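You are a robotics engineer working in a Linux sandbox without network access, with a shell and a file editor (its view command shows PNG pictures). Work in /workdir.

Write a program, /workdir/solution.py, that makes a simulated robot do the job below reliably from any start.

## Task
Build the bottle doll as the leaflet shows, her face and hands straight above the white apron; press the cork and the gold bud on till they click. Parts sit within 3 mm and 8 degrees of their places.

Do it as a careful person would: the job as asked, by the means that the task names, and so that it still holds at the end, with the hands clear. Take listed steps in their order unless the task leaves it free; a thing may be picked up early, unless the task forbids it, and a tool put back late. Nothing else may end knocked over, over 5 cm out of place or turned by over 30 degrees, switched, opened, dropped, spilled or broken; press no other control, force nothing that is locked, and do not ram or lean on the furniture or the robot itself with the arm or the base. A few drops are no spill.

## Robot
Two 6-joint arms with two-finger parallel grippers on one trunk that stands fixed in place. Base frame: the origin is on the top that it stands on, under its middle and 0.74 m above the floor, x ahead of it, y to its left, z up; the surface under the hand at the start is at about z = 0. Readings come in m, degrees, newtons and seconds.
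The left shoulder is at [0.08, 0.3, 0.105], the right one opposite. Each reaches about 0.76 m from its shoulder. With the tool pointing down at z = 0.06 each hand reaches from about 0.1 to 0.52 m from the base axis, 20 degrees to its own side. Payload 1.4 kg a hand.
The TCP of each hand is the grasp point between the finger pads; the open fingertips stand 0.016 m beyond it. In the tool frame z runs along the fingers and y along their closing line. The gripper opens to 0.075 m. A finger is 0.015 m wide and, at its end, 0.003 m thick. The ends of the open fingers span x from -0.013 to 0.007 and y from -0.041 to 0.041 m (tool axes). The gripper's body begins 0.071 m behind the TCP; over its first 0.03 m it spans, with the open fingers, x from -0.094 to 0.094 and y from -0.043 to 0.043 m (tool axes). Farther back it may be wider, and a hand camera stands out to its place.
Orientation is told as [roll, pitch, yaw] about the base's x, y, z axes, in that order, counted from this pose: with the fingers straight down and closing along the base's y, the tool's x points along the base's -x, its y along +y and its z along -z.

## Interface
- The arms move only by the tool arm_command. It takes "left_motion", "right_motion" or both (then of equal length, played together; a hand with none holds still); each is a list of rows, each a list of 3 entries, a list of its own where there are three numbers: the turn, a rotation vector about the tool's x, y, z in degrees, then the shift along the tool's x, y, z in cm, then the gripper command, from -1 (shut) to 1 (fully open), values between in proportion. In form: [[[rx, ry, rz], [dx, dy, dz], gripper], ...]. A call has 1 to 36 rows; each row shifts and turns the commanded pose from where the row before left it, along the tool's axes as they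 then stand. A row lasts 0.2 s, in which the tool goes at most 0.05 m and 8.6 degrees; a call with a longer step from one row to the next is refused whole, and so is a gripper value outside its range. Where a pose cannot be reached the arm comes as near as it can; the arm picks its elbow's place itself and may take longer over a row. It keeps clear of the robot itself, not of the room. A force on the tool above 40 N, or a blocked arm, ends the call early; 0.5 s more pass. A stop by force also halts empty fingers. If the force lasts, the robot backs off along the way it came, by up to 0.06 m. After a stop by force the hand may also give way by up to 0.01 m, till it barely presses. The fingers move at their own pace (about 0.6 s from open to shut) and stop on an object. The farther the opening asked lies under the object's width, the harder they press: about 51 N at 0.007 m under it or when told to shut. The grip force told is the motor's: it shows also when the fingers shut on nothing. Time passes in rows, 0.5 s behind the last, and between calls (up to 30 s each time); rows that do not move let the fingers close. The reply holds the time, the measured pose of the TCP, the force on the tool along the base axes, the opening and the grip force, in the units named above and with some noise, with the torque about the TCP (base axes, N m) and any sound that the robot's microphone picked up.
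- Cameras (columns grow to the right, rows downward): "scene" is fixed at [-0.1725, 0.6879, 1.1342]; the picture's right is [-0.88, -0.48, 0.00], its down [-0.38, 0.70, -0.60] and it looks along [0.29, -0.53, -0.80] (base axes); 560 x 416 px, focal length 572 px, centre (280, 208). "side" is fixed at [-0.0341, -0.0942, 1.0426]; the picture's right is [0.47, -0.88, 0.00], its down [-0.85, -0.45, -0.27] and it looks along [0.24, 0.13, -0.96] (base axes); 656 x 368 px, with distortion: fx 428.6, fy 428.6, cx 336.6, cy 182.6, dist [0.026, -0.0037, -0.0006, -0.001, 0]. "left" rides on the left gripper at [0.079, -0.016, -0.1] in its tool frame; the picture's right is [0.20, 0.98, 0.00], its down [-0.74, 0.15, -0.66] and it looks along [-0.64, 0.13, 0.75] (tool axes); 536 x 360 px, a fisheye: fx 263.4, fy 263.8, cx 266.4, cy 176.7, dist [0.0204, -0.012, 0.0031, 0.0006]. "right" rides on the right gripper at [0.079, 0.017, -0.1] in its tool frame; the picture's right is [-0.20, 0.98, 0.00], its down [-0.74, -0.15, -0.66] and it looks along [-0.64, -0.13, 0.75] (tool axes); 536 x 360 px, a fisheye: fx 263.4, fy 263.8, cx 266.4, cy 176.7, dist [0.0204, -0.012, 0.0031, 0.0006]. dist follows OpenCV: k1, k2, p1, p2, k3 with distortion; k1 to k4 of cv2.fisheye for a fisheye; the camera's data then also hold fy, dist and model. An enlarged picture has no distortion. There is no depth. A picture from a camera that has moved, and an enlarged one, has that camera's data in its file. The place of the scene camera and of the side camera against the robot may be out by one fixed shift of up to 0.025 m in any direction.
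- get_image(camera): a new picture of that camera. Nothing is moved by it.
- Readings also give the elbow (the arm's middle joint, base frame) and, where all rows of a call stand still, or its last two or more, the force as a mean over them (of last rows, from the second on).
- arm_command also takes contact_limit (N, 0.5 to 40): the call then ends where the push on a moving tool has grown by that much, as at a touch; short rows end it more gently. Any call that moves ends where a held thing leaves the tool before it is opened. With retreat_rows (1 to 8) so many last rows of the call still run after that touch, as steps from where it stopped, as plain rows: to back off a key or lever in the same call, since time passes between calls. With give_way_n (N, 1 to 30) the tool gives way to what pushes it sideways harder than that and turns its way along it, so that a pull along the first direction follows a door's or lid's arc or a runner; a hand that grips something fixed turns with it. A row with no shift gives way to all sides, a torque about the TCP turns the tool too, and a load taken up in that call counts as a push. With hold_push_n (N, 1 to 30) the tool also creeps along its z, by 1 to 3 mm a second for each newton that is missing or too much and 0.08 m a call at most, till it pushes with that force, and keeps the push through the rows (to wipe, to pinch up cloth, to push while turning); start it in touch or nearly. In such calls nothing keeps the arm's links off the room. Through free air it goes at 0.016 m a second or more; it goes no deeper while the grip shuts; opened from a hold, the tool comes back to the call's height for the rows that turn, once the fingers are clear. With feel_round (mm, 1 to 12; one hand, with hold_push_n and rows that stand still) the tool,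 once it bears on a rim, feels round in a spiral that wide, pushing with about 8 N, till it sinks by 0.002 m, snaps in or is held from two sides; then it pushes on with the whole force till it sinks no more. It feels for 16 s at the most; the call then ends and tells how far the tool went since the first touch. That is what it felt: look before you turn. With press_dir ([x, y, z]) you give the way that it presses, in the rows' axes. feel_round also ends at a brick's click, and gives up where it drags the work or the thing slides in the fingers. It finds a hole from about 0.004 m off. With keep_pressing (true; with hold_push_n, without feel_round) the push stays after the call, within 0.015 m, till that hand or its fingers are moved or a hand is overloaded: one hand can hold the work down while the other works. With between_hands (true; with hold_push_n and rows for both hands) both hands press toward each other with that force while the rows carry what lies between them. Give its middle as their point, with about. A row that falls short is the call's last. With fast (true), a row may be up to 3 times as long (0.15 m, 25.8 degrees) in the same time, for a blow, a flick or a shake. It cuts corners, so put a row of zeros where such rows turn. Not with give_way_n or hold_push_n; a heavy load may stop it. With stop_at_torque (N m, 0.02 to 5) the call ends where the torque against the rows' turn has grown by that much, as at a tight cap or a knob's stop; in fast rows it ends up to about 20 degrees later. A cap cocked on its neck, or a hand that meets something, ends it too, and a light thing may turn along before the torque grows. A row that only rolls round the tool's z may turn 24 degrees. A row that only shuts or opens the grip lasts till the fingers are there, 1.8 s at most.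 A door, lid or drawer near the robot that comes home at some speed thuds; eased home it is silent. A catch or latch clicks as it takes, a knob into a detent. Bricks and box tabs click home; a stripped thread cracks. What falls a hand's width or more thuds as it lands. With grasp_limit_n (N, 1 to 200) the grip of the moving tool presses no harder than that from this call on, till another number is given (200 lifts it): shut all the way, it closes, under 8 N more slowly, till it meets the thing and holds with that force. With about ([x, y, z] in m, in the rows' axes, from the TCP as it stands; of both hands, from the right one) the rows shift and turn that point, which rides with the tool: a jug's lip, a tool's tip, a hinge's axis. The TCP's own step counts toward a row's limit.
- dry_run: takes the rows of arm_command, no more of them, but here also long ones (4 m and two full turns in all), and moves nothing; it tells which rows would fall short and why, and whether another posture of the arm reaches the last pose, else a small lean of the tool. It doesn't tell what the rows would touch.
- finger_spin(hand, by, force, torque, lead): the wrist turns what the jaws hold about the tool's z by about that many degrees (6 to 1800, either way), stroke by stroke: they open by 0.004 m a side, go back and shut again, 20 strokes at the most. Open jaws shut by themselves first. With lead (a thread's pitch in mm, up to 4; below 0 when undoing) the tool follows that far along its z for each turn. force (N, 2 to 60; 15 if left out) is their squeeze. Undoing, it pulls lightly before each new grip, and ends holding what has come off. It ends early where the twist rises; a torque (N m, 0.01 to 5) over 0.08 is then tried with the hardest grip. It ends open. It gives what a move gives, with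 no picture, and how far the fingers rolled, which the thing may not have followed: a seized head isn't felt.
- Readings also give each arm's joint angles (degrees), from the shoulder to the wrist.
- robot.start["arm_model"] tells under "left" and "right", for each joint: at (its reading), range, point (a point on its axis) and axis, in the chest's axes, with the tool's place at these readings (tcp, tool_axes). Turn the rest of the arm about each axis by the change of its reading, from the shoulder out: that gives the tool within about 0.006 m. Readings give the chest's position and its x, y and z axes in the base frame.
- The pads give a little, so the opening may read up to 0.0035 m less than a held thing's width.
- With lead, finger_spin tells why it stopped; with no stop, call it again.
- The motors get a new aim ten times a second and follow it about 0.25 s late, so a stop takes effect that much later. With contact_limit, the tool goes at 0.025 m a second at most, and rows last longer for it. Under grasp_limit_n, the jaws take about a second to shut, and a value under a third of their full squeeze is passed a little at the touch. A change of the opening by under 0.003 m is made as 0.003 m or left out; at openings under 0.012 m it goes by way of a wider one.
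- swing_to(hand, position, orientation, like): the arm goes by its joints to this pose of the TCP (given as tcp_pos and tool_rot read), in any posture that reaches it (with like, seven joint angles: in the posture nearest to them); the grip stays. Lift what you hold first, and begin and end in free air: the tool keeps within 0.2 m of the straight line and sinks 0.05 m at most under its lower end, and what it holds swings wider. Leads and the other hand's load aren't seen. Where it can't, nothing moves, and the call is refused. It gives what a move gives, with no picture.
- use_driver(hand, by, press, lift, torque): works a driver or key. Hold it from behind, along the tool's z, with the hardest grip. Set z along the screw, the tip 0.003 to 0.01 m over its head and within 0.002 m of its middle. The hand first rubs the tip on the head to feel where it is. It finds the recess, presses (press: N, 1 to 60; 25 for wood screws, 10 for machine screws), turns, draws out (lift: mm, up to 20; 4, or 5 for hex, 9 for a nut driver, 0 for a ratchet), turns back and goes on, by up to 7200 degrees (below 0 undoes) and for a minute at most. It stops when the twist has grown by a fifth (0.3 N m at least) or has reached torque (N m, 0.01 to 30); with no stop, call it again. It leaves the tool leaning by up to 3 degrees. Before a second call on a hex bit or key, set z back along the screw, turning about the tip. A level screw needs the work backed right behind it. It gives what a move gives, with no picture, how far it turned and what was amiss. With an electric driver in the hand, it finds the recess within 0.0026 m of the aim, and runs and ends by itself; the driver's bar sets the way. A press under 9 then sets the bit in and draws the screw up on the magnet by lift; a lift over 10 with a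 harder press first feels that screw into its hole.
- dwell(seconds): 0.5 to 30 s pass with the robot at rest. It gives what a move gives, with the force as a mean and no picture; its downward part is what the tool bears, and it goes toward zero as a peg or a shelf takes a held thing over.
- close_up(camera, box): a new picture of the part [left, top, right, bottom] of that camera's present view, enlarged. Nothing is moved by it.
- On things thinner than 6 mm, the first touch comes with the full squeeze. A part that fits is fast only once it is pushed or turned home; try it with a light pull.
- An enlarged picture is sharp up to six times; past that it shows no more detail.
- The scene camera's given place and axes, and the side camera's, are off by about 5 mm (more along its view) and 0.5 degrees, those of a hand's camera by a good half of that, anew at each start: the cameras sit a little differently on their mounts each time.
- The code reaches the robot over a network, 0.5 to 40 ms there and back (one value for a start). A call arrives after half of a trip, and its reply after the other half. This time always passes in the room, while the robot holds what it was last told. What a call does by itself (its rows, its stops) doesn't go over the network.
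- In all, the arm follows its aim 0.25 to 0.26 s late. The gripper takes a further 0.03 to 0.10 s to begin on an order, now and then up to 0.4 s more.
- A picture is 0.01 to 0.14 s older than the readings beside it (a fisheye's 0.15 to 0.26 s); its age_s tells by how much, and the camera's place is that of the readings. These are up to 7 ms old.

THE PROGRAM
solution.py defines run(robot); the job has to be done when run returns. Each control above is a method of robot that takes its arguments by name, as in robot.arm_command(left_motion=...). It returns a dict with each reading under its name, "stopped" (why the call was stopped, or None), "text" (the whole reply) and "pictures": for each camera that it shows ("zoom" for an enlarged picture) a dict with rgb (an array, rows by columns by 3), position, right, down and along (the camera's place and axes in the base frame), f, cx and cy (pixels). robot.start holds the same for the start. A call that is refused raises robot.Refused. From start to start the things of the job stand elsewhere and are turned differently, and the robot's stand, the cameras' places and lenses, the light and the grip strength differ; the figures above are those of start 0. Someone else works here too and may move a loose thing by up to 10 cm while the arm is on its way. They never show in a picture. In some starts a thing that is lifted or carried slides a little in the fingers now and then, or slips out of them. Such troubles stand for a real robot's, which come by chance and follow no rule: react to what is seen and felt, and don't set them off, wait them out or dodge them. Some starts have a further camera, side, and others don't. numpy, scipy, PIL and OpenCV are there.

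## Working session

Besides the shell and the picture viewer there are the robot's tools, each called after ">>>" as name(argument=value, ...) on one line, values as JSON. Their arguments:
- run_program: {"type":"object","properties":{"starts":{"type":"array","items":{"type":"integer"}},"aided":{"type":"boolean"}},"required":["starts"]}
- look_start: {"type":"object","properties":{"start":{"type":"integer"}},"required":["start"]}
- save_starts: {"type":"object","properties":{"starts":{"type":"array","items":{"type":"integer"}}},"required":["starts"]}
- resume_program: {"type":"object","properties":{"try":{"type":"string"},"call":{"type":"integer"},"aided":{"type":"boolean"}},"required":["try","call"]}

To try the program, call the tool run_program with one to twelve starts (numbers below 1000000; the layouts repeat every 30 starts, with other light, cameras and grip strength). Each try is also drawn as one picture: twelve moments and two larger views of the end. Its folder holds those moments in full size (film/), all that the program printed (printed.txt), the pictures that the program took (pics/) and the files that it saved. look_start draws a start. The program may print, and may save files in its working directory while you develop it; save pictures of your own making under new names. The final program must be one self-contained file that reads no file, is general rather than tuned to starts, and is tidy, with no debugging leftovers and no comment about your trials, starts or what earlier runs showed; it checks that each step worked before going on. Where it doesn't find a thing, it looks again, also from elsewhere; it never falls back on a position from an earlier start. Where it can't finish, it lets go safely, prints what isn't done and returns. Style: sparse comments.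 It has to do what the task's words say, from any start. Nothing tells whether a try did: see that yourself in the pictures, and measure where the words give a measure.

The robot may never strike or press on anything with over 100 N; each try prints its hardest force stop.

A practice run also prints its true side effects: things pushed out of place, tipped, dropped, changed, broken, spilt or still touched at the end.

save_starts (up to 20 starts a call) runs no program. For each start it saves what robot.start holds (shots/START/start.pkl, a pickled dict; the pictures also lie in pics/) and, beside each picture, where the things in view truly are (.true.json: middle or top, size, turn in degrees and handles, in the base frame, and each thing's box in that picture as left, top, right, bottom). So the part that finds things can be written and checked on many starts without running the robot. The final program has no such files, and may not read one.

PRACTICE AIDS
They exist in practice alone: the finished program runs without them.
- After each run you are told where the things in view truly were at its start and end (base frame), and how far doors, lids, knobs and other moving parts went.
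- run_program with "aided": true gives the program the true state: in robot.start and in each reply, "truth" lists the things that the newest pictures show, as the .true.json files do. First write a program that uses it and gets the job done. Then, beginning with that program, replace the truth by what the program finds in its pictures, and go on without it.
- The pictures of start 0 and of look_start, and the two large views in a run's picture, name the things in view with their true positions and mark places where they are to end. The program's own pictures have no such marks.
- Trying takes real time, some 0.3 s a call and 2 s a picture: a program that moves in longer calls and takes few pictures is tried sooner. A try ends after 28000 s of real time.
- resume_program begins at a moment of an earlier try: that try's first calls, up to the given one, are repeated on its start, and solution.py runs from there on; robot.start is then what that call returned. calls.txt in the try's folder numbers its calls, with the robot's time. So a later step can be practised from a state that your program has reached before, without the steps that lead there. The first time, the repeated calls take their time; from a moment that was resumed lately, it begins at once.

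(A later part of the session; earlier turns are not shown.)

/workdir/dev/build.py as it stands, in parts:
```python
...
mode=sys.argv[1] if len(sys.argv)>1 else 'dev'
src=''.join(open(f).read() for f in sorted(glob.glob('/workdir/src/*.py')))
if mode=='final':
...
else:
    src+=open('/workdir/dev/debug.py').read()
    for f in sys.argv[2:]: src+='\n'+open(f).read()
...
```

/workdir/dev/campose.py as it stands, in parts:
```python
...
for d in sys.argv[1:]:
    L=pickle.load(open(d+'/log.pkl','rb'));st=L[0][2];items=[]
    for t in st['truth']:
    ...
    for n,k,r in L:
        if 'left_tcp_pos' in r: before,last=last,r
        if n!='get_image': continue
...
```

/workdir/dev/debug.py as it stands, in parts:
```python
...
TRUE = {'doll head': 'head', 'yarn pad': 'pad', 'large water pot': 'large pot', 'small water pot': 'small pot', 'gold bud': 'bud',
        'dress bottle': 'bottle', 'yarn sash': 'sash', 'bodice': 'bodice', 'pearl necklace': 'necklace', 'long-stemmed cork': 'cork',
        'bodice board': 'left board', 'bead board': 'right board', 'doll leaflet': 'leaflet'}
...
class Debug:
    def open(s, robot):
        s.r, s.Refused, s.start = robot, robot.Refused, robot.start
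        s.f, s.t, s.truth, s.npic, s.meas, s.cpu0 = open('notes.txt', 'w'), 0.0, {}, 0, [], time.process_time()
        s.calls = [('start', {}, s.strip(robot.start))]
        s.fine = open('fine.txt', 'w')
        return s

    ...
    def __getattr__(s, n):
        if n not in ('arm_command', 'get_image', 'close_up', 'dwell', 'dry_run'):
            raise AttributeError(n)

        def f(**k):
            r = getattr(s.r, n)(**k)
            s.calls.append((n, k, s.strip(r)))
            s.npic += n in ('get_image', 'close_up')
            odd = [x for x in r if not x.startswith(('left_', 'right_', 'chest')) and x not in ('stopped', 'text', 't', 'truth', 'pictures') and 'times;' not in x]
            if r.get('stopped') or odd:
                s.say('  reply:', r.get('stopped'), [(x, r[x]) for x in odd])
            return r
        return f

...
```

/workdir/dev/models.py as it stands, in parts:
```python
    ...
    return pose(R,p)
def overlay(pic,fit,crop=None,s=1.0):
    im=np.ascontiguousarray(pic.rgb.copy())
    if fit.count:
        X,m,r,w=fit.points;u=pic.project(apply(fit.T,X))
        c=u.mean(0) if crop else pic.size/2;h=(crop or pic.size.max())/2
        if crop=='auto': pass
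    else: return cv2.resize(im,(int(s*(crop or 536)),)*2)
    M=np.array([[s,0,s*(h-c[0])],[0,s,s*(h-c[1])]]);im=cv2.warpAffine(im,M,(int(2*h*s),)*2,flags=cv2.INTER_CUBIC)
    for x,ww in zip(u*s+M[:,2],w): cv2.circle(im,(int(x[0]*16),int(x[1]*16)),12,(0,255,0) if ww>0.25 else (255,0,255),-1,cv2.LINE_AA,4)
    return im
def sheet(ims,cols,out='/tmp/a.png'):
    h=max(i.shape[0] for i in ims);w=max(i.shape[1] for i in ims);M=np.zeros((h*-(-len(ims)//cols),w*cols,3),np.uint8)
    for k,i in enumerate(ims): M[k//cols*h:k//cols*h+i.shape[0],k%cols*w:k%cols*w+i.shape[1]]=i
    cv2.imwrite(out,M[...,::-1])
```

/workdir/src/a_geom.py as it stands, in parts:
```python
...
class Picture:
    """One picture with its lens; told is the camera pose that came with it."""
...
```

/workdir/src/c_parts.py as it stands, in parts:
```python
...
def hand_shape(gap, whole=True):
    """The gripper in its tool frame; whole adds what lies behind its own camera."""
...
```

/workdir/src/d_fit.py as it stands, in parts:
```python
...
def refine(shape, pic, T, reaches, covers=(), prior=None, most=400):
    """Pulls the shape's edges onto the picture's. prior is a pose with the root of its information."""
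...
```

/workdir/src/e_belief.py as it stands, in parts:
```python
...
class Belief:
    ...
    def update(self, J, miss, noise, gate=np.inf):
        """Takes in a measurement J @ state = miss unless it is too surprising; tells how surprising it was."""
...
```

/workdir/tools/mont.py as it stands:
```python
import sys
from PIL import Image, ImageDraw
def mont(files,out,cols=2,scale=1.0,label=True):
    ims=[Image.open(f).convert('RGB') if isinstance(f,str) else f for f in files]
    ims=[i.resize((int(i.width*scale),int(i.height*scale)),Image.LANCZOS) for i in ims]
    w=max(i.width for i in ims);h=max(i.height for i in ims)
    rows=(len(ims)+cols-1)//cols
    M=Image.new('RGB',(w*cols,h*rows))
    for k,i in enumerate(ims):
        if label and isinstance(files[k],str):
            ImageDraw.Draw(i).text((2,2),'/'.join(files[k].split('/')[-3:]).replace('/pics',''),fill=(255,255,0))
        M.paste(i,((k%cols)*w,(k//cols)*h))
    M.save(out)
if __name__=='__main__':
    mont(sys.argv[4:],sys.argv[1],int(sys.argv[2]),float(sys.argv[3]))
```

>>> run_program(starts=[1,2,3,6,7,8,13,16,19,20,24,27], aided=true)

```text
start 1: the program ran to its end; ended at 55 s after 36 calls; force stops 0; side effects: none; picture: runs/008_start1/film.png
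truly, at the start (base frame, m): dress bottle middle [0.365, 0.007, 0.065], turned -156.0 degrees; yarn sash middle [0.341, 0.305, 0.023], turned 86.0 degrees; bodice middle [0.351, 0.217, 0.032], turned -69.0 degrees; pearl necklace middle [0.436, 0.298, 0.023], turned 86.0 degrees; doll head middle [0.284, -0.064, 0.017], turned 156.0 degrees; yarn pad middle [0.247, -0.364, 0.022], turned 46.0 degrees; large water pot middle [0.368, -0.223, 0.032], turned -164.0 degrees; small water pot middle [0.178, -0.369, 0.029], turned 147.0 degrees; long-stemmed cork middle [0.465, 0.206, 0.066], turned 86.0 degrees; gold bud middle [0.27, -0.262, 0.029], turned 96.0 degrees; bodice board middle [0.403, 0.255, 0.009], turned -94.0 degrees; bead board middle [0.275, -0.262, 0.014], turned -84.0 degrees; doll leaflet middle [0.649, 0.075, 0.133], turned -89.0 degrees; yellow t-shirt middle [0.583, 0.569, 0.032], its own corners (two of the hem, then the upper outer ends) [[0.504, 0.565, 0.001], [0.576, 0.573, 0.001], [0.632, 0.471, 0.001], [0.528, 0.646, 0.001]], the middle of its top edge [0.667, 0.546, 0.005], 21% lying open
truly, at the end (base frame, m): dress bottle middle [0.365, 0.007, 0.065], turned -156.0 degrees; yarn sash middle [0.341, 0.305, 0.023], turned 86.0 degrees; bodice middle [0.351, 0.217, 0.032], turned -69.0 degrees; pearl necklace middle [0.436, 0.298, 0.023], turned 86.0 degrees; doll head middle [0.284, -0.064, 0.017], turned 156.0 degrees; yarn pad middle [0.247, -0.364, 0.022], turned 46.0 degrees; large water pot middle [0.368, -0.223, 0.032], turned -164.0 degrees; small water pot middle [0.178, -0.369, 0.029], turned 147.0 degrees; long-stemmed cork middle [0.465, 0.206, 0.066], turned 86.0 degrees; gold bud middle [0.27, -0.262, 0.029], turned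 96.0 degrees; bead board middle [0.275, -0.262, 0.014], turned -84.0 degrees; bodice board middle [0.403, 0.255, 0.009], turned -94.0 degrees; yellow t-shirt middle [0.583, 0.569, 0.032], its own corners (two of the hem, then the upper outer ends) [[0.504, 0.565, 0.001], [0.576, 0.573, 0.001], [0.632, 0.471, 0.001], [0.528, 0.646, 0.001]], the middle of its top edge [0.667, 0.546, 0.005], 21% lying open

start 2: the program ran to its end; ended at 54 s after 36 calls; force stops 0; side effects: none; picture: runs/008_start2/film.png
truly, at the start (base frame, m): dress bottle middle [0.445, -0.004, 0.065], turned 41.0 degrees; yarn sash middle [0.35, 0.228, 0.023], turned 90.0 degrees; bodice middle [0.366, 0.142, 0.032], turned -65.0 degrees; pearl necklace middle [0.445, 0.228, 0.023], turned 90.0 degrees; doll head middle [0.336, -0.3, 0.037], turned -15.0 degrees; yarn pad middle [0.407, -0.38, 0.022], turned -61.0 degrees; large water pot middle [0.533, -0.395, 0.017], turned 17.0 degrees; small water pot middle [0.54, -0.352, 0.014], turned -118.0 degrees; long-stemmed cork middle [0.48, 0.138, 0.066], turned 90.0 degrees; gold bud middle [0.392, -0.335, 0.029], turned 86.0 degrees; bead board middle [0.397, -0.335, 0.014], turned -94.0 degrees; bodice board middle [0.415, 0.183, 0.009], turned -90.0 degrees; yellow t-shirt middle [0.583, 0.519, 0.032], its own corners (two of the hem, then the upper outer ends) [[0.504, 0.515, 0.001], [0.576, 0.523, 0.001], [0.632, 0.421, 0.001], [0.528, 0.596, 0.001]], the middle of its top edge [0.667, 0.496, 0.005], 21% lying open; doll leaflet middle [0.653, -0.05, 0.133], turned -89.0 degrees
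truly, at the end (base frame, m): dress bottle middle [0.445, -0.004, 0.065], turned 41.0 degrees; yarn sash middle [0.35, 0.228, 0.023], turned 90.0 degrees; bodice middle [0.366, 0.142, 0.032], turned -65.0 degrees; pearl necklace middle [0.445, 0.228, 0.023], turned 90.0 degrees; doll head middle [0.336, -0.3, 0.037], turned -15.0 degrees; yarn pad middle [0.407, -0.38, 0.022], turned -61.0 degrees; large water pot middle [0.533, -0.395, 0.017], turned 17.0 degrees; small water pot middle [0.54, -0.352, 0.014], turned -118.0 degrees; long-stemmed cork middle [0.48, 0.138, 0.066], turned 90.0 degrees; gold bud middle [0.392, -0.335, 0.029], turned 86.0 degrees; bead board middle [0.397, -0.335, 0.014], turned -94.0 degrees; bodice board middle [0.415, 0.183, 0.009], turned -90.0 degrees; yellow t-shirt middle [0.583, 0.519, 0.032], its own corners (two of the hem, then the upper outer ends) [[0.504, 0.515, 0.001], [0.576, 0.523, 0.001], [0.632, 0.421, 0.001], [0.528, 0.596, 0.001]], the middle of its top edge [0.667, 0.496, 0.005], 21% lying open

start 3: the program ran to its end; ended at 55 s after 36 calls; force stops 0; side effects: none; picture: runs/008_start3/film.png
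truly, at the start (base frame, m): dress bottle middle [0.406, -0.143, 0.065], turned 100.0 degrees; yarn sash middle [0.259, 0.227, 0.023], turned 89.0 degrees; bodice middle [0.274, 0.14, 0.032], turned -66.0 degrees; pearl necklace middle [0.354, 0.226, 0.023], turned 89.0 degrees; doll head middle [0.312, -0.15, 0.017], turned -125.0 degrees; yarn pad middle [0.209, -0.274, 0.022], turned -33.0 degrees; large water pot middle [0.272, -0.374, 0.032], turned -167.0 degrees; small water pot middle [0.21, -0.329, 0.029], turned -168.0 degrees; long-stemmed cork middle [0.388, 0.135, 0.066], turned 89.0 degrees; gold bud middle [0.262, -0.319, 0.029], turned 76.0 degrees; bodice board middle [0.323, 0.181, 0.009], turned -91.0 degrees; bead board middle [0.266, -0.32, 0.014], turned -104.0 degrees; doll leaflet middle [0.601, -0.123, 0.133], turned -93.0 degrees; yellow t-shirt middle [0.533, 0.519, 0.032], its own corners (two of the hem, then the upper outer ends) [[0.454, 0.515, 0.001], [0.526, 0.523, 0.001], [0.582, 0.421, 0.001], [0.478, 0.596, 0.001]], the middle of its top edge [0.617, 0.496, 0.005], 21% lying open
truly, at the end (base frame, m): dress bottle middle [0.406, -0.143, 0.065], turned 100.0 degrees; yarn sash middle [0.259, 0.227, 0.023], turned 89.0 degrees; bodice middle [0.274, 0.14, 0.032], turned -66.0 degrees; pearl necklace middle [0.354, 0.226, 0.023], turned 89.0 degrees; doll head middle [0.312, -0.15, 0.017], turned -125.0 degrees; yarn pad middle [0.209, -0.274, 0.022], turned -33.0 degrees; large water pot middle [0.272, -0.374, 0.032], turned -167.0 degrees; small water pot middle [0.21, -0.329, 0.029], turned -168.0 degrees; long-stemmed cork middle [0.388, 0.135, 0.066], turned 89.0 degrees; gold bud middle [0.262, -0.319, 0.029], turned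 76.0 degrees; bead board middle [0.266, -0.32, 0.014], turned -104.0 degrees; bodice board middle [0.323, 0.181, 0.009], turned -91.0 degrees; yellow t-shirt middle [0.533, 0.519, 0.032], its own corners (two of the hem, then the upper outer ends) [[0.454, 0.515, 0.001], [0.526, 0.523, 0.001], [0.582, 0.421, 0.001], [0.478, 0.596, 0.001]], the middle of its top edge [0.617, 0.496, 0.005], 21% lying open; doll leaflet middle [0.601, -0.123, 0.133], turned -93.0 degrees

start 6: the program ran to its end; ended at 56 s after 36 calls; force stops 0; side effects: none; picture: runs/008_start6/film.png
truly, at the start (base frame, m): dress bottle middle [0.274, 0.034, 0.065], turned 159.0 degrees; yarn sash middle [0.279, 0.239, 0.023], turned 96.0 degrees; bodice middle [0.304, 0.154, 0.032], turned -59.0 degrees; pearl necklace middle [0.373, 0.249, 0.023], turned 96.0 degrees; doll head middle [0.491, -0.171, 0.017], turned 142.0 degrees; yarn pad middle [0.291, -0.369, 0.022], turned 77.0 degrees; large water pot middle [0.201, -0.221, 0.032], turned 139.0 degrees; small water pot middle [0.214, -0.335, 0.029], turned 84.0 degrees; long-stemmed cork middle [0.417, 0.163, 0.066], turned 96.0 degrees; gold bud middle [0.288, -0.289, 0.029], turned 101.0 degrees; bodice board middle [0.348, 0.201, 0.009], turned -84.0 degrees; bead board middle [0.293, -0.288, 0.014], turned -79.0 degrees; yellow t-shirt middle [0.533, 0.519, 0.032], its own corners (two of the hem, then the upper outer ends) [[0.454, 0.515, 0.001], [0.526, 0.523, 0.001], [0.582, 0.421, 0.001], [0.478, 0.596, 0.001]], the middle of its top edge [0.617, 0.496, 0.005], 21% lying open; doll leaflet middle [0.602, -0.036, 0.133], turned -88.0 degrees
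truly, at the end (base frame, m): dress bottle middle [0.274, 0.034, 0.065], turned 159.0 degrees; yarn sash middle [0.279, 0.239, 0.023], turned 96.0 degrees; bodice middle [0.304, 0.154, 0.032], turned -59.0 degrees; pearl necklace middle [0.373, 0.249, 0.023], turned 96.0 degrees; doll head middle [0.491, -0.171, 0.017], turned 142.0 degrees; yarn pad middle [0.291, -0.369, 0.022], turned 77.0 degrees; large water pot middle [0.201, -0.221, 0.032], turned 139.0 degrees; small water pot middle [0.214, -0.335, 0.029], turned 84.0 degrees; long-stemmed cork middle [0.417, 0.163, 0.066], turned 96.0 degrees; gold bud middle [0.288, -0.289, 0.029], turned 101.0 degrees; bead board middle [0.293, -0.288, 0.014], turned -79.0 degrees; bodice board middle [0.348, 0.201, 0.009], turned -84.0 degrees; yellow t-shirt middle [0.533, 0.519, 0.032], its own corners (two of the hem, then the upper outer ends) [[0.454, 0.515, 0.001], [0.526, 0.523, 0.001], [0.582, 0.421, 0.001], [0.478, 0.596, 0.001]], the middle of its top edge [0.617, 0.496, 0.005], 21% lying open

start 7: the program ran to its end; ended at 54 s after 36 calls; force stops 0; side effects: none; picture: runs/008_start7/film.png
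truly, at the start (base frame, m): dress bottle middle [0.345, 0.07, 0.065], turned 105.0 degrees; yarn sash middle [0.31, 0.307, 0.023], turned 86.0 degrees; bodice middle [0.321, 0.219, 0.032], turned -69.0 degrees; pearl necklace middle [0.405, 0.301, 0.023], turned 86.0 degrees; doll head middle [0.288, -0.122, 0.036], turned 45.0 degrees; yarn pad middle [0.247, -0.304, 0.014], turned 165.0 degrees; large water pot middle [0.169, -0.226, 0.032], turned 82.0 degrees; small water pot middle [0.381, -0.231, 0.029], turned 84.0 degrees; long-stemmed cork middle [0.434, 0.209, 0.066], turned 86.0 degrees; gold bud middle [0.264, -0.198, 0.029], turned 88.0 degrees; bodice board middle [0.372, 0.258, 0.009], turned -94.0 degrees; bead board middle [0.269, -0.198, 0.014], turned -92.0 degrees; yellow t-shirt middle [0.583, 0.569, 0.032], its own corners (two of the hem, then the upper outer ends) [[0.504, 0.565, 0.001], [0.576, 0.573, 0.001], [0.632, 0.471, 0.001], [0.528, 0.646, 0.001]], the middle of its top edge [0.667, 0.546, 0.005], 21% lying open; doll leaflet middle [0.641, 0.044, 0.133], turned -94.0 degrees
truly, at the end (base frame, m): dress bottle middle [0.345, 0.07, 0.065], turned 105.0 degrees; yarn sash middle [0.31, 0.307, 0.023], turned 86.0 degrees; bodice middle [0.321, 0.219, 0.032], turned -69.0 degrees; pearl necklace middle [0.405, 0.301, 0.023], turned 86.0 degrees; doll head middle [0.288, -0.122, 0.036], turned 45.0 degrees; yarn pad middle [0.247, -0.304, 0.014], turned 165.0 degrees; large water pot middle [0.169, -0.226, 0.032], turned 82.0 degrees; small water pot middle [0.381, -0.231, 0.029], turned 84.0 degrees; long-stemmed cork middle [0.434, 0.209, 0.066], turned 86.0 degrees; gold bud middle [0.264, -0.198, 0.029], turned 88.0 degrees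; bodice board middle [0.372, 0.258, 0.009], turned -94.0 degrees; bead board middle [0.269, -0.198, 0.014], turned -92.0 degrees; yellow t-shirt middle [0.583, 0.569, 0.032], its own corners (two of the hem, then the upper outer ends) [[0.504, 0.565, 0.001], [0.576, 0.573, 0.001], [0.632, 0.471, 0.001], [0.528, 0.646, 0.001]], the middle of its top edge [0.667, 0.546, 0.005], 21% lying open

start 8: the program ran to its end; ended at 57 s after 36 calls; force stops 0; side effects: none; picture: runs/008_start8/film.png
truly, at the start (base frame, m): dress bottle middle [0.41, -0.004, 0.065], turned 177.0 degrees; yarn sash middle [0.326, 0.287, 0.023], turned 97.0 degrees; bodice middle [0.353, 0.203, 0.032], turned -58.0 degrees; pearl necklace middle [0.42, 0.299, 0.023], turned 97.0 degrees; doll head middle [0.231, -0.112, 0.016], turned 84.0 degrees; yarn pad middle [0.49, -0.273, 0.004], turned -128.0 degrees; large water pot middle [0.437, -0.217, 0.032], turned -81.0 degrees; small water pot middle [0.345, -0.133, 0.011], turned -134.0 degrees; long-stemmed cork middle [0.466, 0.214, 0.066], turned 97.0 degrees; gold bud middle [0.335, -0.25, 0.029], turned 95.0 degrees; bodice board middle [0.396, 0.251, 0.009], turned -83.0 degrees; bead board middle [0.34, -0.25, 0.014], turned -85.0 degrees; yellow t-shirt middle [0.583, 0.569, 0.032], its own corners (two of the hem, then the upper outer ends) [[0.504, 0.565, 0.001], [0.576, 0.573, 0.001], [0.632, 0.471, 0.001], [0.528, 0.646, 0.001]], the middle of its top edge [0.667, 0.546, 0.005], 21% lying open; doll leaflet middle [0.657, 0.022, 0.133], turned -88.0 degrees
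truly, at the end (base frame, m): dress bottle middle [0.41, -0.004, 0.065], turned 177.0 degrees; yarn sash middle [0.326, 0.287, 0.023], turned 97.0 degrees; bodice middle [0.353, 0.203, 0.032], turned -58.0 degrees; pearl necklace middle [0.42, 0.299, 0.023], turned 97.0 degrees; doll head middle [0.231, -0.112, 0.016], turned 84.0 degrees; yarn pad middle [0.49, -0.273, 0.004], turned -128.0 degrees; large water pot middle [0.437, -0.217, 0.032], turned -81.0 degrees; small water pot middle [0.345, -0.133, 0.011], turned -134.0 degrees; long-stemmed cork middle [0.466, 0.214, 0.066], turned 97.0 degrees; gold bud middle [0.335, -0.25, 0.029], turned 95.0 degrees; bodice board middle [0.396, 0.251, 0.009], turned -83.0 degrees; bead board middle [0.34, -0.25, 0.014], turned -85.0 degrees; yellow t-shirt middle [0.583, 0.569, 0.032], its own corners (two of the hem, then the upper outer ends) [[0.504, 0.565, 0.001], [0.576, 0.573, 0.001], [0.632, 0.471, 0.001], [0.528, 0.646, 0.001]], the middle of its top edge [0.667, 0.546, 0.005], 21% lying open

start 13: the program ran to its end; ended at 55 s after 36 calls; force stops 0; side effects: none; picture: runs/008_start13/film.png
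truly, at the start (base frame, m): dress bottle middle [0.374, 0.097, 0.065], turned 92.0 degrees; yarn sash middle [0.251, 0.307, 0.023], turned 108.0 degrees; bodice middle [0.293, 0.23, 0.032], turned -47.0 degrees; pearl necklace middle [0.341, 0.337, 0.023], turned 108.0 degrees; doll head middle [0.246, -0.287, 0.036], turned -7.0 degrees; yarn pad middle [0.356, -0.253, 0.022], turned 25.0 degrees; large water pot middle [0.408, -0.125, 0.02], turned 168.0 degrees; small water pot middle [0.414, -0.237, 0.029], turned 166.0 degrees; long-stemmed cork middle [0.402, 0.262, 0.066], turned 108.0 degrees; gold bud middle [0.303, -0.235, 0.029], turned 116.0 degrees; bodice board middle [0.327, 0.285, 0.009], turned -72.0 degrees; bead board middle [0.308, -0.233, 0.014], turned -64.0 degrees; doll leaflet middle [0.6, -0.032, 0.133], turned -86.0 degrees; yellow t-shirt middle [0.533, 0.619, 0.032], its own corners (two of the hem, then the upper outer ends) [[0.454, 0.615, 0.001], [0.526, 0.623, 0.001], [0.582, 0.521, 0.001], [0.478, 0.696, 0.001]], the middle of its top edge [0.617, 0.596, 0.005], 21% lying open
truly, at the end (base frame, m): dress bottle middle [0.374, 0.097, 0.065], turned 92.0 degrees; yarn sash middle [0.251, 0.307, 0.023], turned 108.0 degrees; bodice middle [0.293, 0.23, 0.032], turned -47.0 degrees; pearl necklace middle [0.341, 0.337, 0.023], turned 108.0 degrees; doll head middle [0.246, -0.287, 0.036], turned -7.0 degrees; yarn pad middle [0.356, -0.253, 0.022], turned 25.0 degrees; large water pot middle [0.408, -0.125, 0.02], turned 168.0 degrees; small water pot middle [0.414, -0.237, 0.029], turned 166.0 degrees; long-stemmed cork middle [0.402, 0.262, 0.066], turned 108.0 degrees; gold bud middle [0.303, -0.235, 0.029], turned 116.0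 degrees; bodice board middle [0.327, 0.285, 0.009], turned -72.0 degrees; bead board middle [0.308, -0.233, 0.014], turned -64.0 degrees; yellow t-shirt middle [0.533, 0.619, 0.032], its own corners (two of the hem, then the upper outer ends) [[0.454, 0.615, 0.001], [0.526, 0.623, 0.001], [0.582, 0.521, 0.001], [0.478, 0.696, 0.001]], the middle of its top edge [0.617, 0.596, 0.005], 21% lying open

start 16: the program ran to its end; ended at 57 s after 36 calls; force stops 0; side effects: none; picture: runs/008_start16/film.png
truly, at the start (base frame, m): dress bottle middle [0.335, 0.096, 0.065], turned 169.0 degrees; yarn sash middle [0.322, 0.364, 0.023], turned 97.0 degrees; bodice middle [0.348, 0.28, 0.032], turned -58.0 degrees; pearl necklace middle [0.416, 0.376, 0.023], turned 97.0 degrees; doll head middle [0.29, -0.207, 0.036], turned 34.0 degrees; yarn pad middle [0.29, -0.32, 0.013], turned 179.0 degrees; large water pot middle [0.391, -0.241, 0.032], turned -165.0 degrees; small water pot middle [0.261, -0.092, 0.014], turned -173.0 degrees; long-stemmed cork middle [0.462, 0.29, 0.066], turned 97.0 degrees; gold bud middle [0.336, -0.191, 0.029], turned 107.0 degrees; bodice board middle [0.392, 0.327, 0.009], turned -83.0 degrees; bead board middle [0.341, -0.189, 0.014], turned -73.0 degrees; doll leaflet middle [0.653, 0.161, 0.133], turned -89.0 degrees; yellow t-shirt middle [0.583, 0.669, 0.032], its own corners (two of the hem, then the upper outer ends) [[0.504, 0.665, 0.001], [0.576, 0.673, 0.001], [0.632, 0.571, 0.001], [0.528, 0.746, 0.001]], the middle of its top edge [0.667, 0.646, 0.005], 21% lying open
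truly, at the end (base frame, m): dress bottle middle [0.335, 0.096, 0.065], turned 169.0 degrees; yarn sash middle [0.322, 0.364, 0.023], turned 97.0 degrees; bodice middle [0.348, 0.28, 0.032], turned -58.0 degrees; pearl necklace middle [0.416, 0.376, 0.023], turned 97.0 degrees; doll head middle [0.29, -0.207, 0.036], turned 34.0 degrees; yarn pad middle [0.29, -0.32, 0.013], turned 179.0 degrees; large water pot middle [0.391, -0.241, 0.032], turned -165.0 degrees; small water pot middle [0.261, -0.092, 0.014], turned -173.0 degrees; long-stemmed cork middle [0.462, 0.29, 0.066], turned 97.0 degrees; gold bud middle [0.336, -0.191, 0.029], turned 107.0 degrees; bodice board middle [0.392, 0.327, 0.009], turned -83.0 degrees; bead board middle [0.341, -0.189, 0.014], turned -73.0 degrees; doll leaflet middle [0.653, 0.161, 0.133], turned -89.0 degrees; yellow t-shirt middle [0.583, 0.669, 0.032], its own corners (two of the hem, then the upper outer ends) [[0.504, 0.665, 0.001], [0.576, 0.673, 0.001], [0.632, 0.571, 0.001], [0.528, 0.746, 0.001]], the middle of its top edge [0.667, 0.646, 0.005], 21% lying open

start 19: the program ran to its end; ended at 56 s after 36 calls; force stops 0; side effects: none; picture: runs/008_start19/film.png
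truly, at the start (base frame, m): dress bottle middle [0.475, -0.039, 0.065], turned 87.0 degrees; yarn sash middle [0.304, 0.298, 0.023], turned 89.0 degrees; bodice middle [0.318, 0.211, 0.032], turned -66.0 degrees; pearl necklace middle [0.399, 0.296, 0.023], turned 89.0 degrees; doll head middle [0.273, -0.114, 0.036], turned 34.0 degrees; yarn pad middle [0.386, -0.301, 0.014], turned 0.0 degrees; large water pot middle [0.407, -0.145, 0.032], turned -114.0 degrees; small water pot middle [0.215, -0.218, 0.029], turned 142.0 degrees; long-stemmed cork middle [0.432, 0.205, 0.066], turned 89.0 degrees; gold bud middle [0.291, -0.203, 0.029], turned 96.0 degrees; bodice board middle [0.368, 0.252, 0.009], turned -91.0 degrees; bead board middle [0.296, -0.202, 0.014], turned -84.0 degrees; doll leaflet middle [0.638, 0.067, 0.133], turned -85.0 degrees; yellow t-shirt middle [0.583, 0.569, 0.032], its own corners (two of the hem, then the upper outer ends) [[0.504, 0.565, 0.001], [0.576, 0.573, 0.001], [0.632, 0.471, 0.001], [0.528, 0.646, 0.001]], the middle of its top edge [0.667, 0.546, 0.005], 21% lying open
truly, at the end (base frame, m): dress bottle middle [0.475, -0.039, 0.065], turned 87.0 degrees; yarn sash middle [0.304, 0.298, 0.023], turned 89.0 degrees; bodice middle [0.318, 0.211, 0.032], turned -66.0 degrees; pearl necklace middle [0.399, 0.296, 0.023], turned 89.0 degrees; doll head middle [0.273, -0.114, 0.036], turned 34.0 degrees; yarn pad middle [0.386, -0.301, 0.014], turned 0.0 degrees; large water pot middle [0.407, -0.145, 0.032], turned -114.0 degrees; small water pot middle [0.215, -0.218, 0.029], turned 142.0 degrees; long-stemmed cork middle [0.432, 0.205, 0.066], turned 89.0 degrees; gold bud middle [0.291, -0.203, 0.029], turned 96.0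 degrees; bodice board middle [0.368, 0.252, 0.009], turned -91.0 degrees; bead board middle [0.296, -0.202, 0.014], turned -84.0 degrees; yellow t-shirt middle [0.583, 0.569, 0.032], its own corners (two of the hem, then the upper outer ends) [[0.504, 0.565, 0.001], [0.576, 0.573, 0.001], [0.632, 0.471, 0.001], [0.528, 0.646, 0.001]], the middle of its top edge [0.667, 0.546, 0.005], 21% lying open

start 20: the program ran to its end; ended at 56 s after 36 calls; force stops 0; side effects: none; picture: runs/008_start20/film.png
truly, at the start (base frame, m): dress bottle middle [0.383, 0.118, 0.065], turned -158.0 degrees; yarn sash middle [0.312, 0.398, 0.023], turned 86.0 degrees; bodice middle [0.322, 0.31, 0.032], turned -69.0 degrees; pearl necklace middle [0.407, 0.392, 0.023], turned 86.0 degrees; doll head middle [0.297, -0.068, 0.036], turned -128.0 degrees; yarn pad middle [0.27, -0.23, 0.014], turned -179.0 degrees; large water pot middle [0.456, -0.041, 0.021], turned 104.0 degrees; small water pot middle [0.419, -0.137, 0.029], turned 180.0 degrees; long-stemmed cork middle [0.436, 0.3, 0.066], turned 86.0 degrees; gold bud middle [0.307, -0.127, 0.029], turned 82.0 degrees; bodice board middle [0.374, 0.349, 0.009], turned -94.0 degrees; bead board middle [0.312, -0.127, 0.014], turned -98.0 degrees; doll leaflet middle [0.647, 0.093, 0.133], turned -84.0 degrees; yellow t-shirt middle [0.583, 0.669, 0.032], its own corners (two of the hem, then the upper outer ends) [[0.504, 0.665, 0.001], [0.576, 0.673, 0.001], [0.632, 0.571, 0.001], [0.528, 0.746, 0.001]], the middle of its top edge [0.667, 0.646, 0.005], 21% lying open
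truly, at the end (base frame, m): dress bottle middle [0.383, 0.118, 0.065], turned -158.0 degrees; yarn sash middle [0.312, 0.398, 0.023], turned 86.0 degrees; bodice middle [0.322, 0.31, 0.032], turned -69.0 degrees; pearl necklace middle [0.407, 0.392, 0.023], turned 86.0 degrees; doll head middle [0.297, -0.068, 0.036], turned -128.0 degrees; yarn pad middle [0.27, -0.23, 0.014], turned -179.0 degrees; large water pot middle [0.456, -0.041, 0.021], turned 104.0 degrees; small water pot middle [0.419, -0.137, 0.029], turned 180.0 degrees; long-stemmed cork middle [0.436, 0.3, 0.066], turned 86.0 degrees; gold bud middle [0.307, -0.127, 0.029], turned 82.0 degrees; bodice board middle [0.374, 0.349, 0.009], turned -94.0 degrees; bead board middle [0.312, -0.127, 0.014], turned -98.0 degrees

start 24: the program ran to its end; ended at 57 s after 36 calls; force stops 0; side effects: none; picture: runs/008_start24/film.png
truly, at the start (base frame, m): dress bottle middle [0.391, -0.089, 0.065], turned -16.0 degrees; yarn sash middle [0.302, 0.273, 0.023], turned 97.0 degrees; bodice middle [0.329, 0.189, 0.032], turned -58.0 degrees; pearl necklace middle [0.396, 0.285, 0.023], turned 97.0 degrees; doll head middle [0.265, -0.223, 0.036], turned -119.0 degrees; yarn pad middle [0.333, -0.414, 0.013], turned 130.0 degrees; large water pot middle [0.483, -0.209, 0.018], turned 173.0 degrees; small water pot middle [0.384, -0.438, 0.016], turned -2.0 degrees; long-stemmed cork middle [0.442, 0.2, 0.066], turned 97.0 degrees; gold bud middle [0.329, -0.293, 0.029], turned 68.0 degrees; bodice board middle [0.372, 0.237, 0.009], turned -83.0 degrees; bead board middle [0.333, -0.295, 0.014], turned -112.0 degrees; yellow t-shirt middle [0.583, 0.569, 0.032], its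 own corners (two of the hem, then the upper outer ends) [[0.504, 0.565, 0.001], [0.576, 0.573, 0.001], [0.632, 0.471, 0.001], [0.528, 0.646, 0.001]], the middle of its top edge [0.667, 0.546, 0.005], 21% lying open; doll leaflet middle [0.642, -0.001, 0.133], turned -89.0 degrees
truly, at the end (base frame, m): dress bottle middle [0.391, -0.089, 0.065], turned -16.0 degrees; yarn sash middle [0.302, 0.273, 0.023], turned 97.0 degrees; bodice middle [0.329, 0.189, 0.032], turned -58.0 degrees; pearl necklace middle [0.396, 0.285, 0.023], turned 97.0 degrees; doll head middle [0.265, -0.223, 0.036], turned -119.0 degrees; yarn pad middle [0.333, -0.414, 0.013], turned 130.0 degrees; large water pot middle [0.483, -0.209, 0.018], turned 173.0 degrees; small water pot middle [0.384, -0.438, 0.016], turned -2.0 degrees; long-stemmed cork middle [0.442, 0.2, 0.066], turned 97.0 degrees; gold bud middle [0.329, -0.293, 0.029], turned 68.0 degrees; bead board middle [0.333, -0.295, 0.014], turned -112.0 degrees; bodice board middle [0.372, 0.237, 0.009], turned -83.0 degrees; yellow t-shirt middle [0.583, 0.569, 0.032], its own corners (two of the hem, then the upper outer ends) [[0.504, 0.565, 0.001], [0.576, 0.573, 0.001], [0.632, 0.471, 0.001], [0.528, 0.646, 0.001]], the middle of its top edge [0.667, 0.546, 0.005], 21% lying open

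start 27: the program ran to its end; ended at 55 s after 36 calls; force stops 0; side effects: none; picture: runs/008_start27/film.png
truly, at the start (base frame, m): dress bottle middle [0.432, -0.085, 0.065], turned 126.0 degrees; yarn sash middle [0.309, 0.192, 0.023], turned 86.0 degrees; bodice middle [0.319, 0.105, 0.032], turned -69.0 degrees; pearl necklace middle [0.404, 0.186, 0.023], turned 86.0 degrees; doll head middle [0.323, -0.375, 0.036], turned 121.0 degrees; yarn pad middle [0.491, -0.248, 0.004], turned 78.0 degrees; large water pot middle [0.555, -0.369, 0.018], turned 162.0 degrees; small water pot middle [0.359, -0.266, 0.029], turned 25.0 degrees; long-stemmed cork middle [0.432, 0.094, 0.066], turned 86.0 degrees; gold bud middle [0.37, -0.347, 0.029], turned 114.0 degrees; bead board middle [0.374, -0.345, 0.014], turned -66.0 degrees; bodice board middle [0.371, 0.143, 0.009], turned -94.0 degrees; yellow t-shirt middle [0.583, 0.469, 0.032], its own corners (two of the hem, then the upper outer ends) [[0.504, 0.465, 0.001], [0.576, 0.473, 0.001], [0.632, 0.371, 0.001], [0.528, 0.546, 0.001]], the middle of its top edge [0.667, 0.446, 0.005], 21% lying open; doll leaflet middle [0.651, -0.104, 0.133], turned -88.0 degrees
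truly, at the end (base frame, m): dress bottle middle [0.432, -0.085, 0.065], turned 126.0 degrees; yarn sash middle [0.309, 0.192, 0.023], turned 86.0 degrees; bodice middle [0.319, 0.105, 0.032], turned -69.0 degrees; pearl necklace middle [0.404, 0.186, 0.023], turned 86.0 degrees; doll head middle [0.323, -0.375, 0.036], turned 121.0 degrees; yarn pad middle [0.491, -0.248, 0.004], turned 78.0 degrees; large water pot middle [0.555, -0.369, 0.018], turned 162.0 degrees; small water pot middle [0.359, -0.266, 0.029], turned 25.0 degrees; long-stemmed cork middle [0.432, 0.094, 0.066], turned 86.0 degrees; gold bud middle [0.37, -0.347, 0.029], turned 114.0 degrees; bead board middle [0.374, -0.345, 0.014], turned -66.0 degrees; bodice board middle [0.371, 0.143, 0.009], turned -94.0 degrees; yellow t-shirt middle [0.583, 0.469, 0.032], its own corners (two of the hem, then the upper outer ends) [[0.504, 0.465, 0.001], [0.576, 0.473, 0.001], [0.632, 0.371, 0.001], [0.528, 0.546, 0.001]], the middle of its top edge [0.667, 0.446, 0.005], 21% lying open
```

```bash
cd /workdir; grep -i python /tmp/top.txt | head -5; cat runs/008_start1/notes.txt; grep -h "no route\|reply\|Trace" runs/008_*/notes.txt | head; grep -h see runs/008_start[12]/fine.txt | head -16; ls runs/008_start1/pics/*.png | tr '\n' ' ' | sed 's#runs/008_start1/pics/##g'; python3 tools/mont.py /tmp/a.png 3 0.85 $(ls runs/008_start24/pics/*.png | grep -v "000_\|zoom")
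```

```text
  442 root      20   0   29228  14520   5492 S   4.9   0.4   2:09.34 python3.13
  442 root      20   0   29228  14520   5492 S   9.7   0.4   2:09.44 python3.13
  442 root      20   0   29228  14520   5492 S   9.8   0.4   2:09.71 python3.13
  442 root      20   0   29228  14520   5492 S   4.9   0.4   2:10.06 python3.13
  442 root      20   0   29228  14520   5492 S   4.9   0.4   2:10.13 python3.13
[1 8s c6]   reply: None [("left joints allow a turn about the tool's z of", [120.0, -120.0])]
[2 10s c6]   reply: None [("left joints allow a turn about the tool's z of", [100.0, -150.0])]
[3 12s c6]   reply: None [("right joints allow a turn about the tool's z of", [120.0, -120.0])]
[4 14s c6]   reply: None [("right joints allow a turn about the tool's z of", [150.0, -100.0])]
[5 17s c6]   reply: None [("left joints allow a turn about the tool's z of", [130.0, -120.0])]
[6 17s c7] left 75 75.1 [-1.   2.4  5.9  1.3 -0.   0.1]
[7 18s c7]   reply: None [("left joints allow a turn about the tool's z of", [130.0, -120.0])]
[8 18s c7] left 42 41.9 [-0.8  3.3  6.2  1.7 -0.1  0.3]
[9 20s c7]   reply: None [("left joints allow a turn about the tool's z of", [130.0, -120.0])]
[10 20s c7] left 20 20.0 [-0.4  3.5  6.4  1.7 -0.3  0.4]
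[11 21s c7]   reply: None [("left joints allow a turn about the tool's z of", [130.0, -120.0])]
[12 21s c7] left 0 0.0 [-0.4  3.5  6.4  1.7 -0.3  0.4]
[13 21s c7]   reply: None [('taken', '')]
[14 25s c7]   reply: None [("left joints allow a turn about the tool's z of", [10.0, -230.0])]
[15 25s c7]   reply: None [('taken', '')]
[16 28s c7]   reply: None [("left joints allow a turn about the tool's z of", [80.0, -170.0])]
[17 28s c7]   reply: None [('taken', '')]
[18 32s c7]   reply: None [("left joints allow a turn about the tool's z of", [190.0, -60.0])]
[19 32s c7]   reply: None [('taken', '')]
[20 35s c7]   reply: None [("left joints allow a turn about the tool's z of", [100.0, -150.0])]
[21 37s c7]   reply: None [("right joints allow a turn about the tool's z of", [120.0, -130.0])]
[22 37s c7] right 75 75.1 [ 2.1  3.3 -0.1  1.1  0.  -0.2]
[23 39s c7]   reply: None [("right joints allow a turn about the tool's z of", [120.0, -130.0])]
[24 39s c8] right 42 41.9 [ 2.   4.4  0.1  1.6  0.1 -0.4]
[25 40s c8]   reply: None [("right joints allow a turn about the tool's z of", [120.0, -130.0])]
[26 40s c8] right 20 20.0 [ 1.6  4.7  0.2  1.7  0.2 -0.5]
[27 42s c8]   reply: None [("right joints allow a turn about the tool's z of", [120.0, -130.0])]
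[28 42s c8] right 0 0.0 [ 1.6  4.7  0.2  1.7  0.2 -0.5]
[29 42s c8]   reply: None [('taken', '')]
[30 46s c8]   reply: None [("right joints allow a turn about the tool's z of", [230.0, -10.0])]
[31 46s c8]   reply: None [('taken', '')]
[32 48s c8]   reply: None [("right joints allow a turn about the tool's z of", [170.0, -80.0])]
[33 48s c8]   reply: None [('taken', '')]
[34 52s c8]   reply: None [("right joints allow a turn about the tool's z of", [60.0, -190.0])]
[35 52s c8]   reply: None [('taken', '')]
[36 55s c8]   reply: None [("right joints allow a turn about the tool's z of", [150.0, -100.0])]
[36 55s c8] end; pictures 16
[1 8s c6]   reply: None [("left joints allow a turn about the tool's z of", [120.0, -120.0])]
[2 10s c6]   reply: None [("left joints allow a turn about the tool's z of", [100.0, -150.0])]
[3 12s c6]   reply: None [("right joints allow a turn about the tool's z of", [120.0, -120.0])]
[4 14s c6]   reply: None [("right joints allow a turn about the tool's z of", [150.0, -100.0])]
[5 17s c6]   reply: None [("left joints allow a turn about the tool's z of", [130.0, -120.0])]
[7 18s c7]   reply: None [("left joints allow a turn about the tool's z of", [130.0, -120.0])]
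[9 20s c7]   reply: None [("left joints allow a turn about the tool's z of", [130.0, -120.0])]
[11 21s c7]   reply: None [("left joints allow a turn about the tool's z of", [130.0, -120.0])]
[13 21s c7]   reply: None [('taken', '')]
[14 25s c7]   reply: None [("left joints allow a turn about the tool's z of", [10.0, -230.0])]
[6 17s c7]    see p1 l fingers sc 0.64 n 287 pt 1.00 su -1.0 d 6.0 1.6 
[8 18s c7]    see p2 l fingers sc 0.74 n 206 pt 1.00 su -1.0 d 0.7 0.6 
[10 20s c7]    see p3 l fingers sc 0.60 n 282 pt 1.00 su -1.0 d 0.8 0.5 
[12 21s c7]    see p4 l fingers sc 0.55 n 156 pt 1.00 su -1.0 d 1.5 0.1 
[22 37s c7]    see p9 r fingers sc 0.53 n 303 pt 1.00 su -1.0 d 2.4 1.4 
[24 39s c8]    see p10 r fingers sc 0.64 n 210 pt 1.00 su -1.0 d 0.6 0.7 
[26 40s c8]    see p11 r fingers sc 0.55 n 285 pt 1.00 su -1.0 d 0.7 0.5 
[28 42s c8]    see p12 r fingers sc 0.50 n 158 pt 1.00 su -1.0 d 1.6 0.2 
[6 16s c6]    see p1 l fingers sc 0.56 n 308 pt 1.00 su -1.0 d 4.8 1.2 
[8 17s c6]    see p2 l fingers sc 0.65 n 217 pt 1.00 su -1.0 d 0.5 0.7 
[10 19s c6]    see p3 l fingers sc 0.56 n 284 pt 1.00 su -1.0 d 0.8 0.6 
[12 20s c6]    see p4 l fingers sc 0.52 n 158 pt 1.00 su -1.0 d 1.5 0.2 
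[22 36s c6]    see p9 r fingers sc 0.61 n 311 pt 1.00 su -1.0 d 2.5 1.3 
[24 38s c7]    see p10 r fingers sc 0.68 n 213 pt 1.00 su -1.0 d 0.6 0.5 
[26 39s c7]    see p11 r fingers sc 0.57 n 287 pt 1.00 su -1.0 d 0.5 0.4 
[28 40s c7]    see p12 r fingers sc 0.52 n 160 pt 1.00 su -1.0 d 1.7 0.1 
000_left.png 000_right.png 000_scene.png 000_side.png 008_zoom.png 010_zoom.png 013_zoom.png 015_zoom.png 016_left.png 019_left.png 021_left.png 024_left.png 028_zoom.png 030_zoom.png 032_zoom.png 034_zoom.png 035_right.png 038_right.png 040_right.png 043_right.png 
```

View /tmp/a.png

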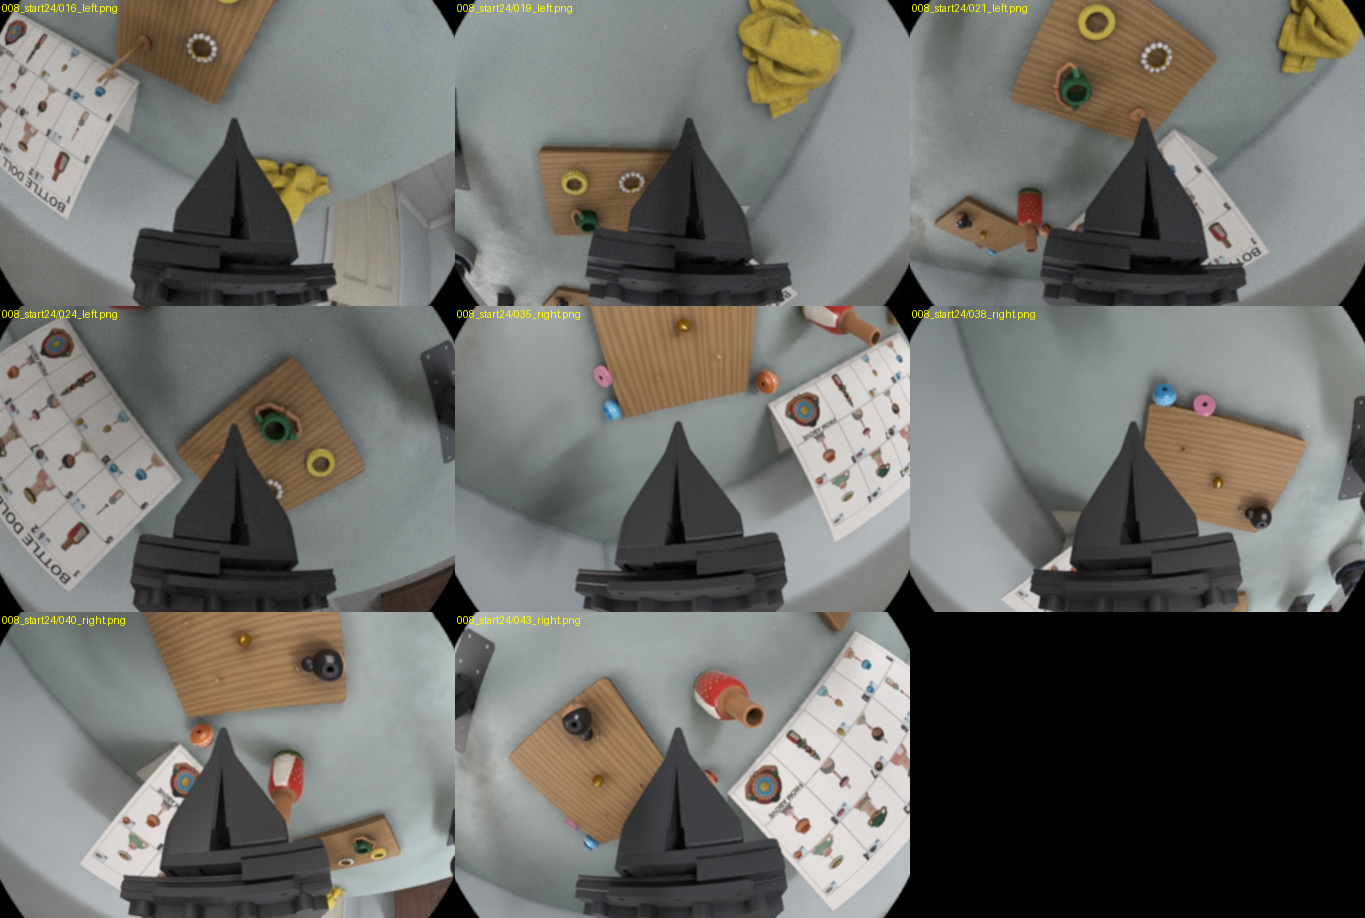

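```bash
cd /workdir && sed -i "s/and 'times;' not in x\]/and 'times;' not in x and 'joints allow' not in x and x != 'taken']/" dev/debug.py && cat > dev/lib.py <<'EOF'
import pickle,time,sys,glob,os,json
for f in sorted(glob.glob('/workdir/src/*.py')): exec(compile(open(f).read(),f,'exec'))
exec(open('/workdir/dev/debug.py').read())
np.set_printoptions(precision=2,suppress=True,linewidth=200)
_s=open('/workdir/dev/models.py').read();exec(_s[_s.index('def overlay'):])
class Quiet:
    def __getattr__(s,n): return lambda *a,**k: ''
DBG=Quiet()
def rgb_of(f): return cv2.imread(f)[...,::-1].copy()
class Run:
    def __init__(s,d):
        s.dir=d;L=pickle.load(open(d+'/log.pkl','rb'));s.calls,s.meas=L['calls'],L['meas']
        s.files=sorted(f for f in glob.glob(d+'/pics/*.png') if not os.path.basename(f).startswith('000_'))
        s.files.sort(key=lambda f:int(os.path.basename(f).split('_')[0]))
        s.piccalls=[i for i,c in enumerate(s.calls) if c[0] in('get_image','close_up')]
        s.start=s.calls[0][2]
        for k,p in s.start['pictures'].items():
            if os.path.exists(f'{d}/pics/000_{k}.png'): p['rgb']=rgb_of(f'{d}/pics/000_{k}.png')
    def data(s,n):
        c=s.calls[s.piccalls[n-1]];d=dict(list(c[2]['pictures'].values())[0]);d['rgb']=rgb_of(s.files[n-1]);return d,c[1]['camera']
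    def pic(s,n): return Picture(*s.data(n))
    def reply(s,n):
        return next(c[2] for c in s.calls[s.piccalls[n-1]::-1] if 'left_tcp_pos' in c[2])
    def truth(s,n=None):
        out={}
        for c in s.calls[:1 if n is None else s.piccalls[n-1]+1]: out.update({TRUE[t['name']]:t for t in c[2].get('truth',[]) if t['name'] in TRUE})
        return out
EOF
cat > /tmp/t.py <<'EOF'
exec(open('/workdir/dev/lib.py').read())
r=Run('runs/008_start24')
ims=[]
for m in r.meas[:4]:
    p=r.pic(m['pic']);sh=hand_shape(round(m['gap']['left']),False);f=refine(sh,p,m['T'],[0.5]);p.rgb=np.clip((p.rgb/255.)**0.55*255,0,255).astype(np.uint8);ims.append(overlay(p,f))
sheet([ims[0],ims[2],ims[3]],3)
EOF
python3 /tmp/t.py
```

```text
(no output)
```

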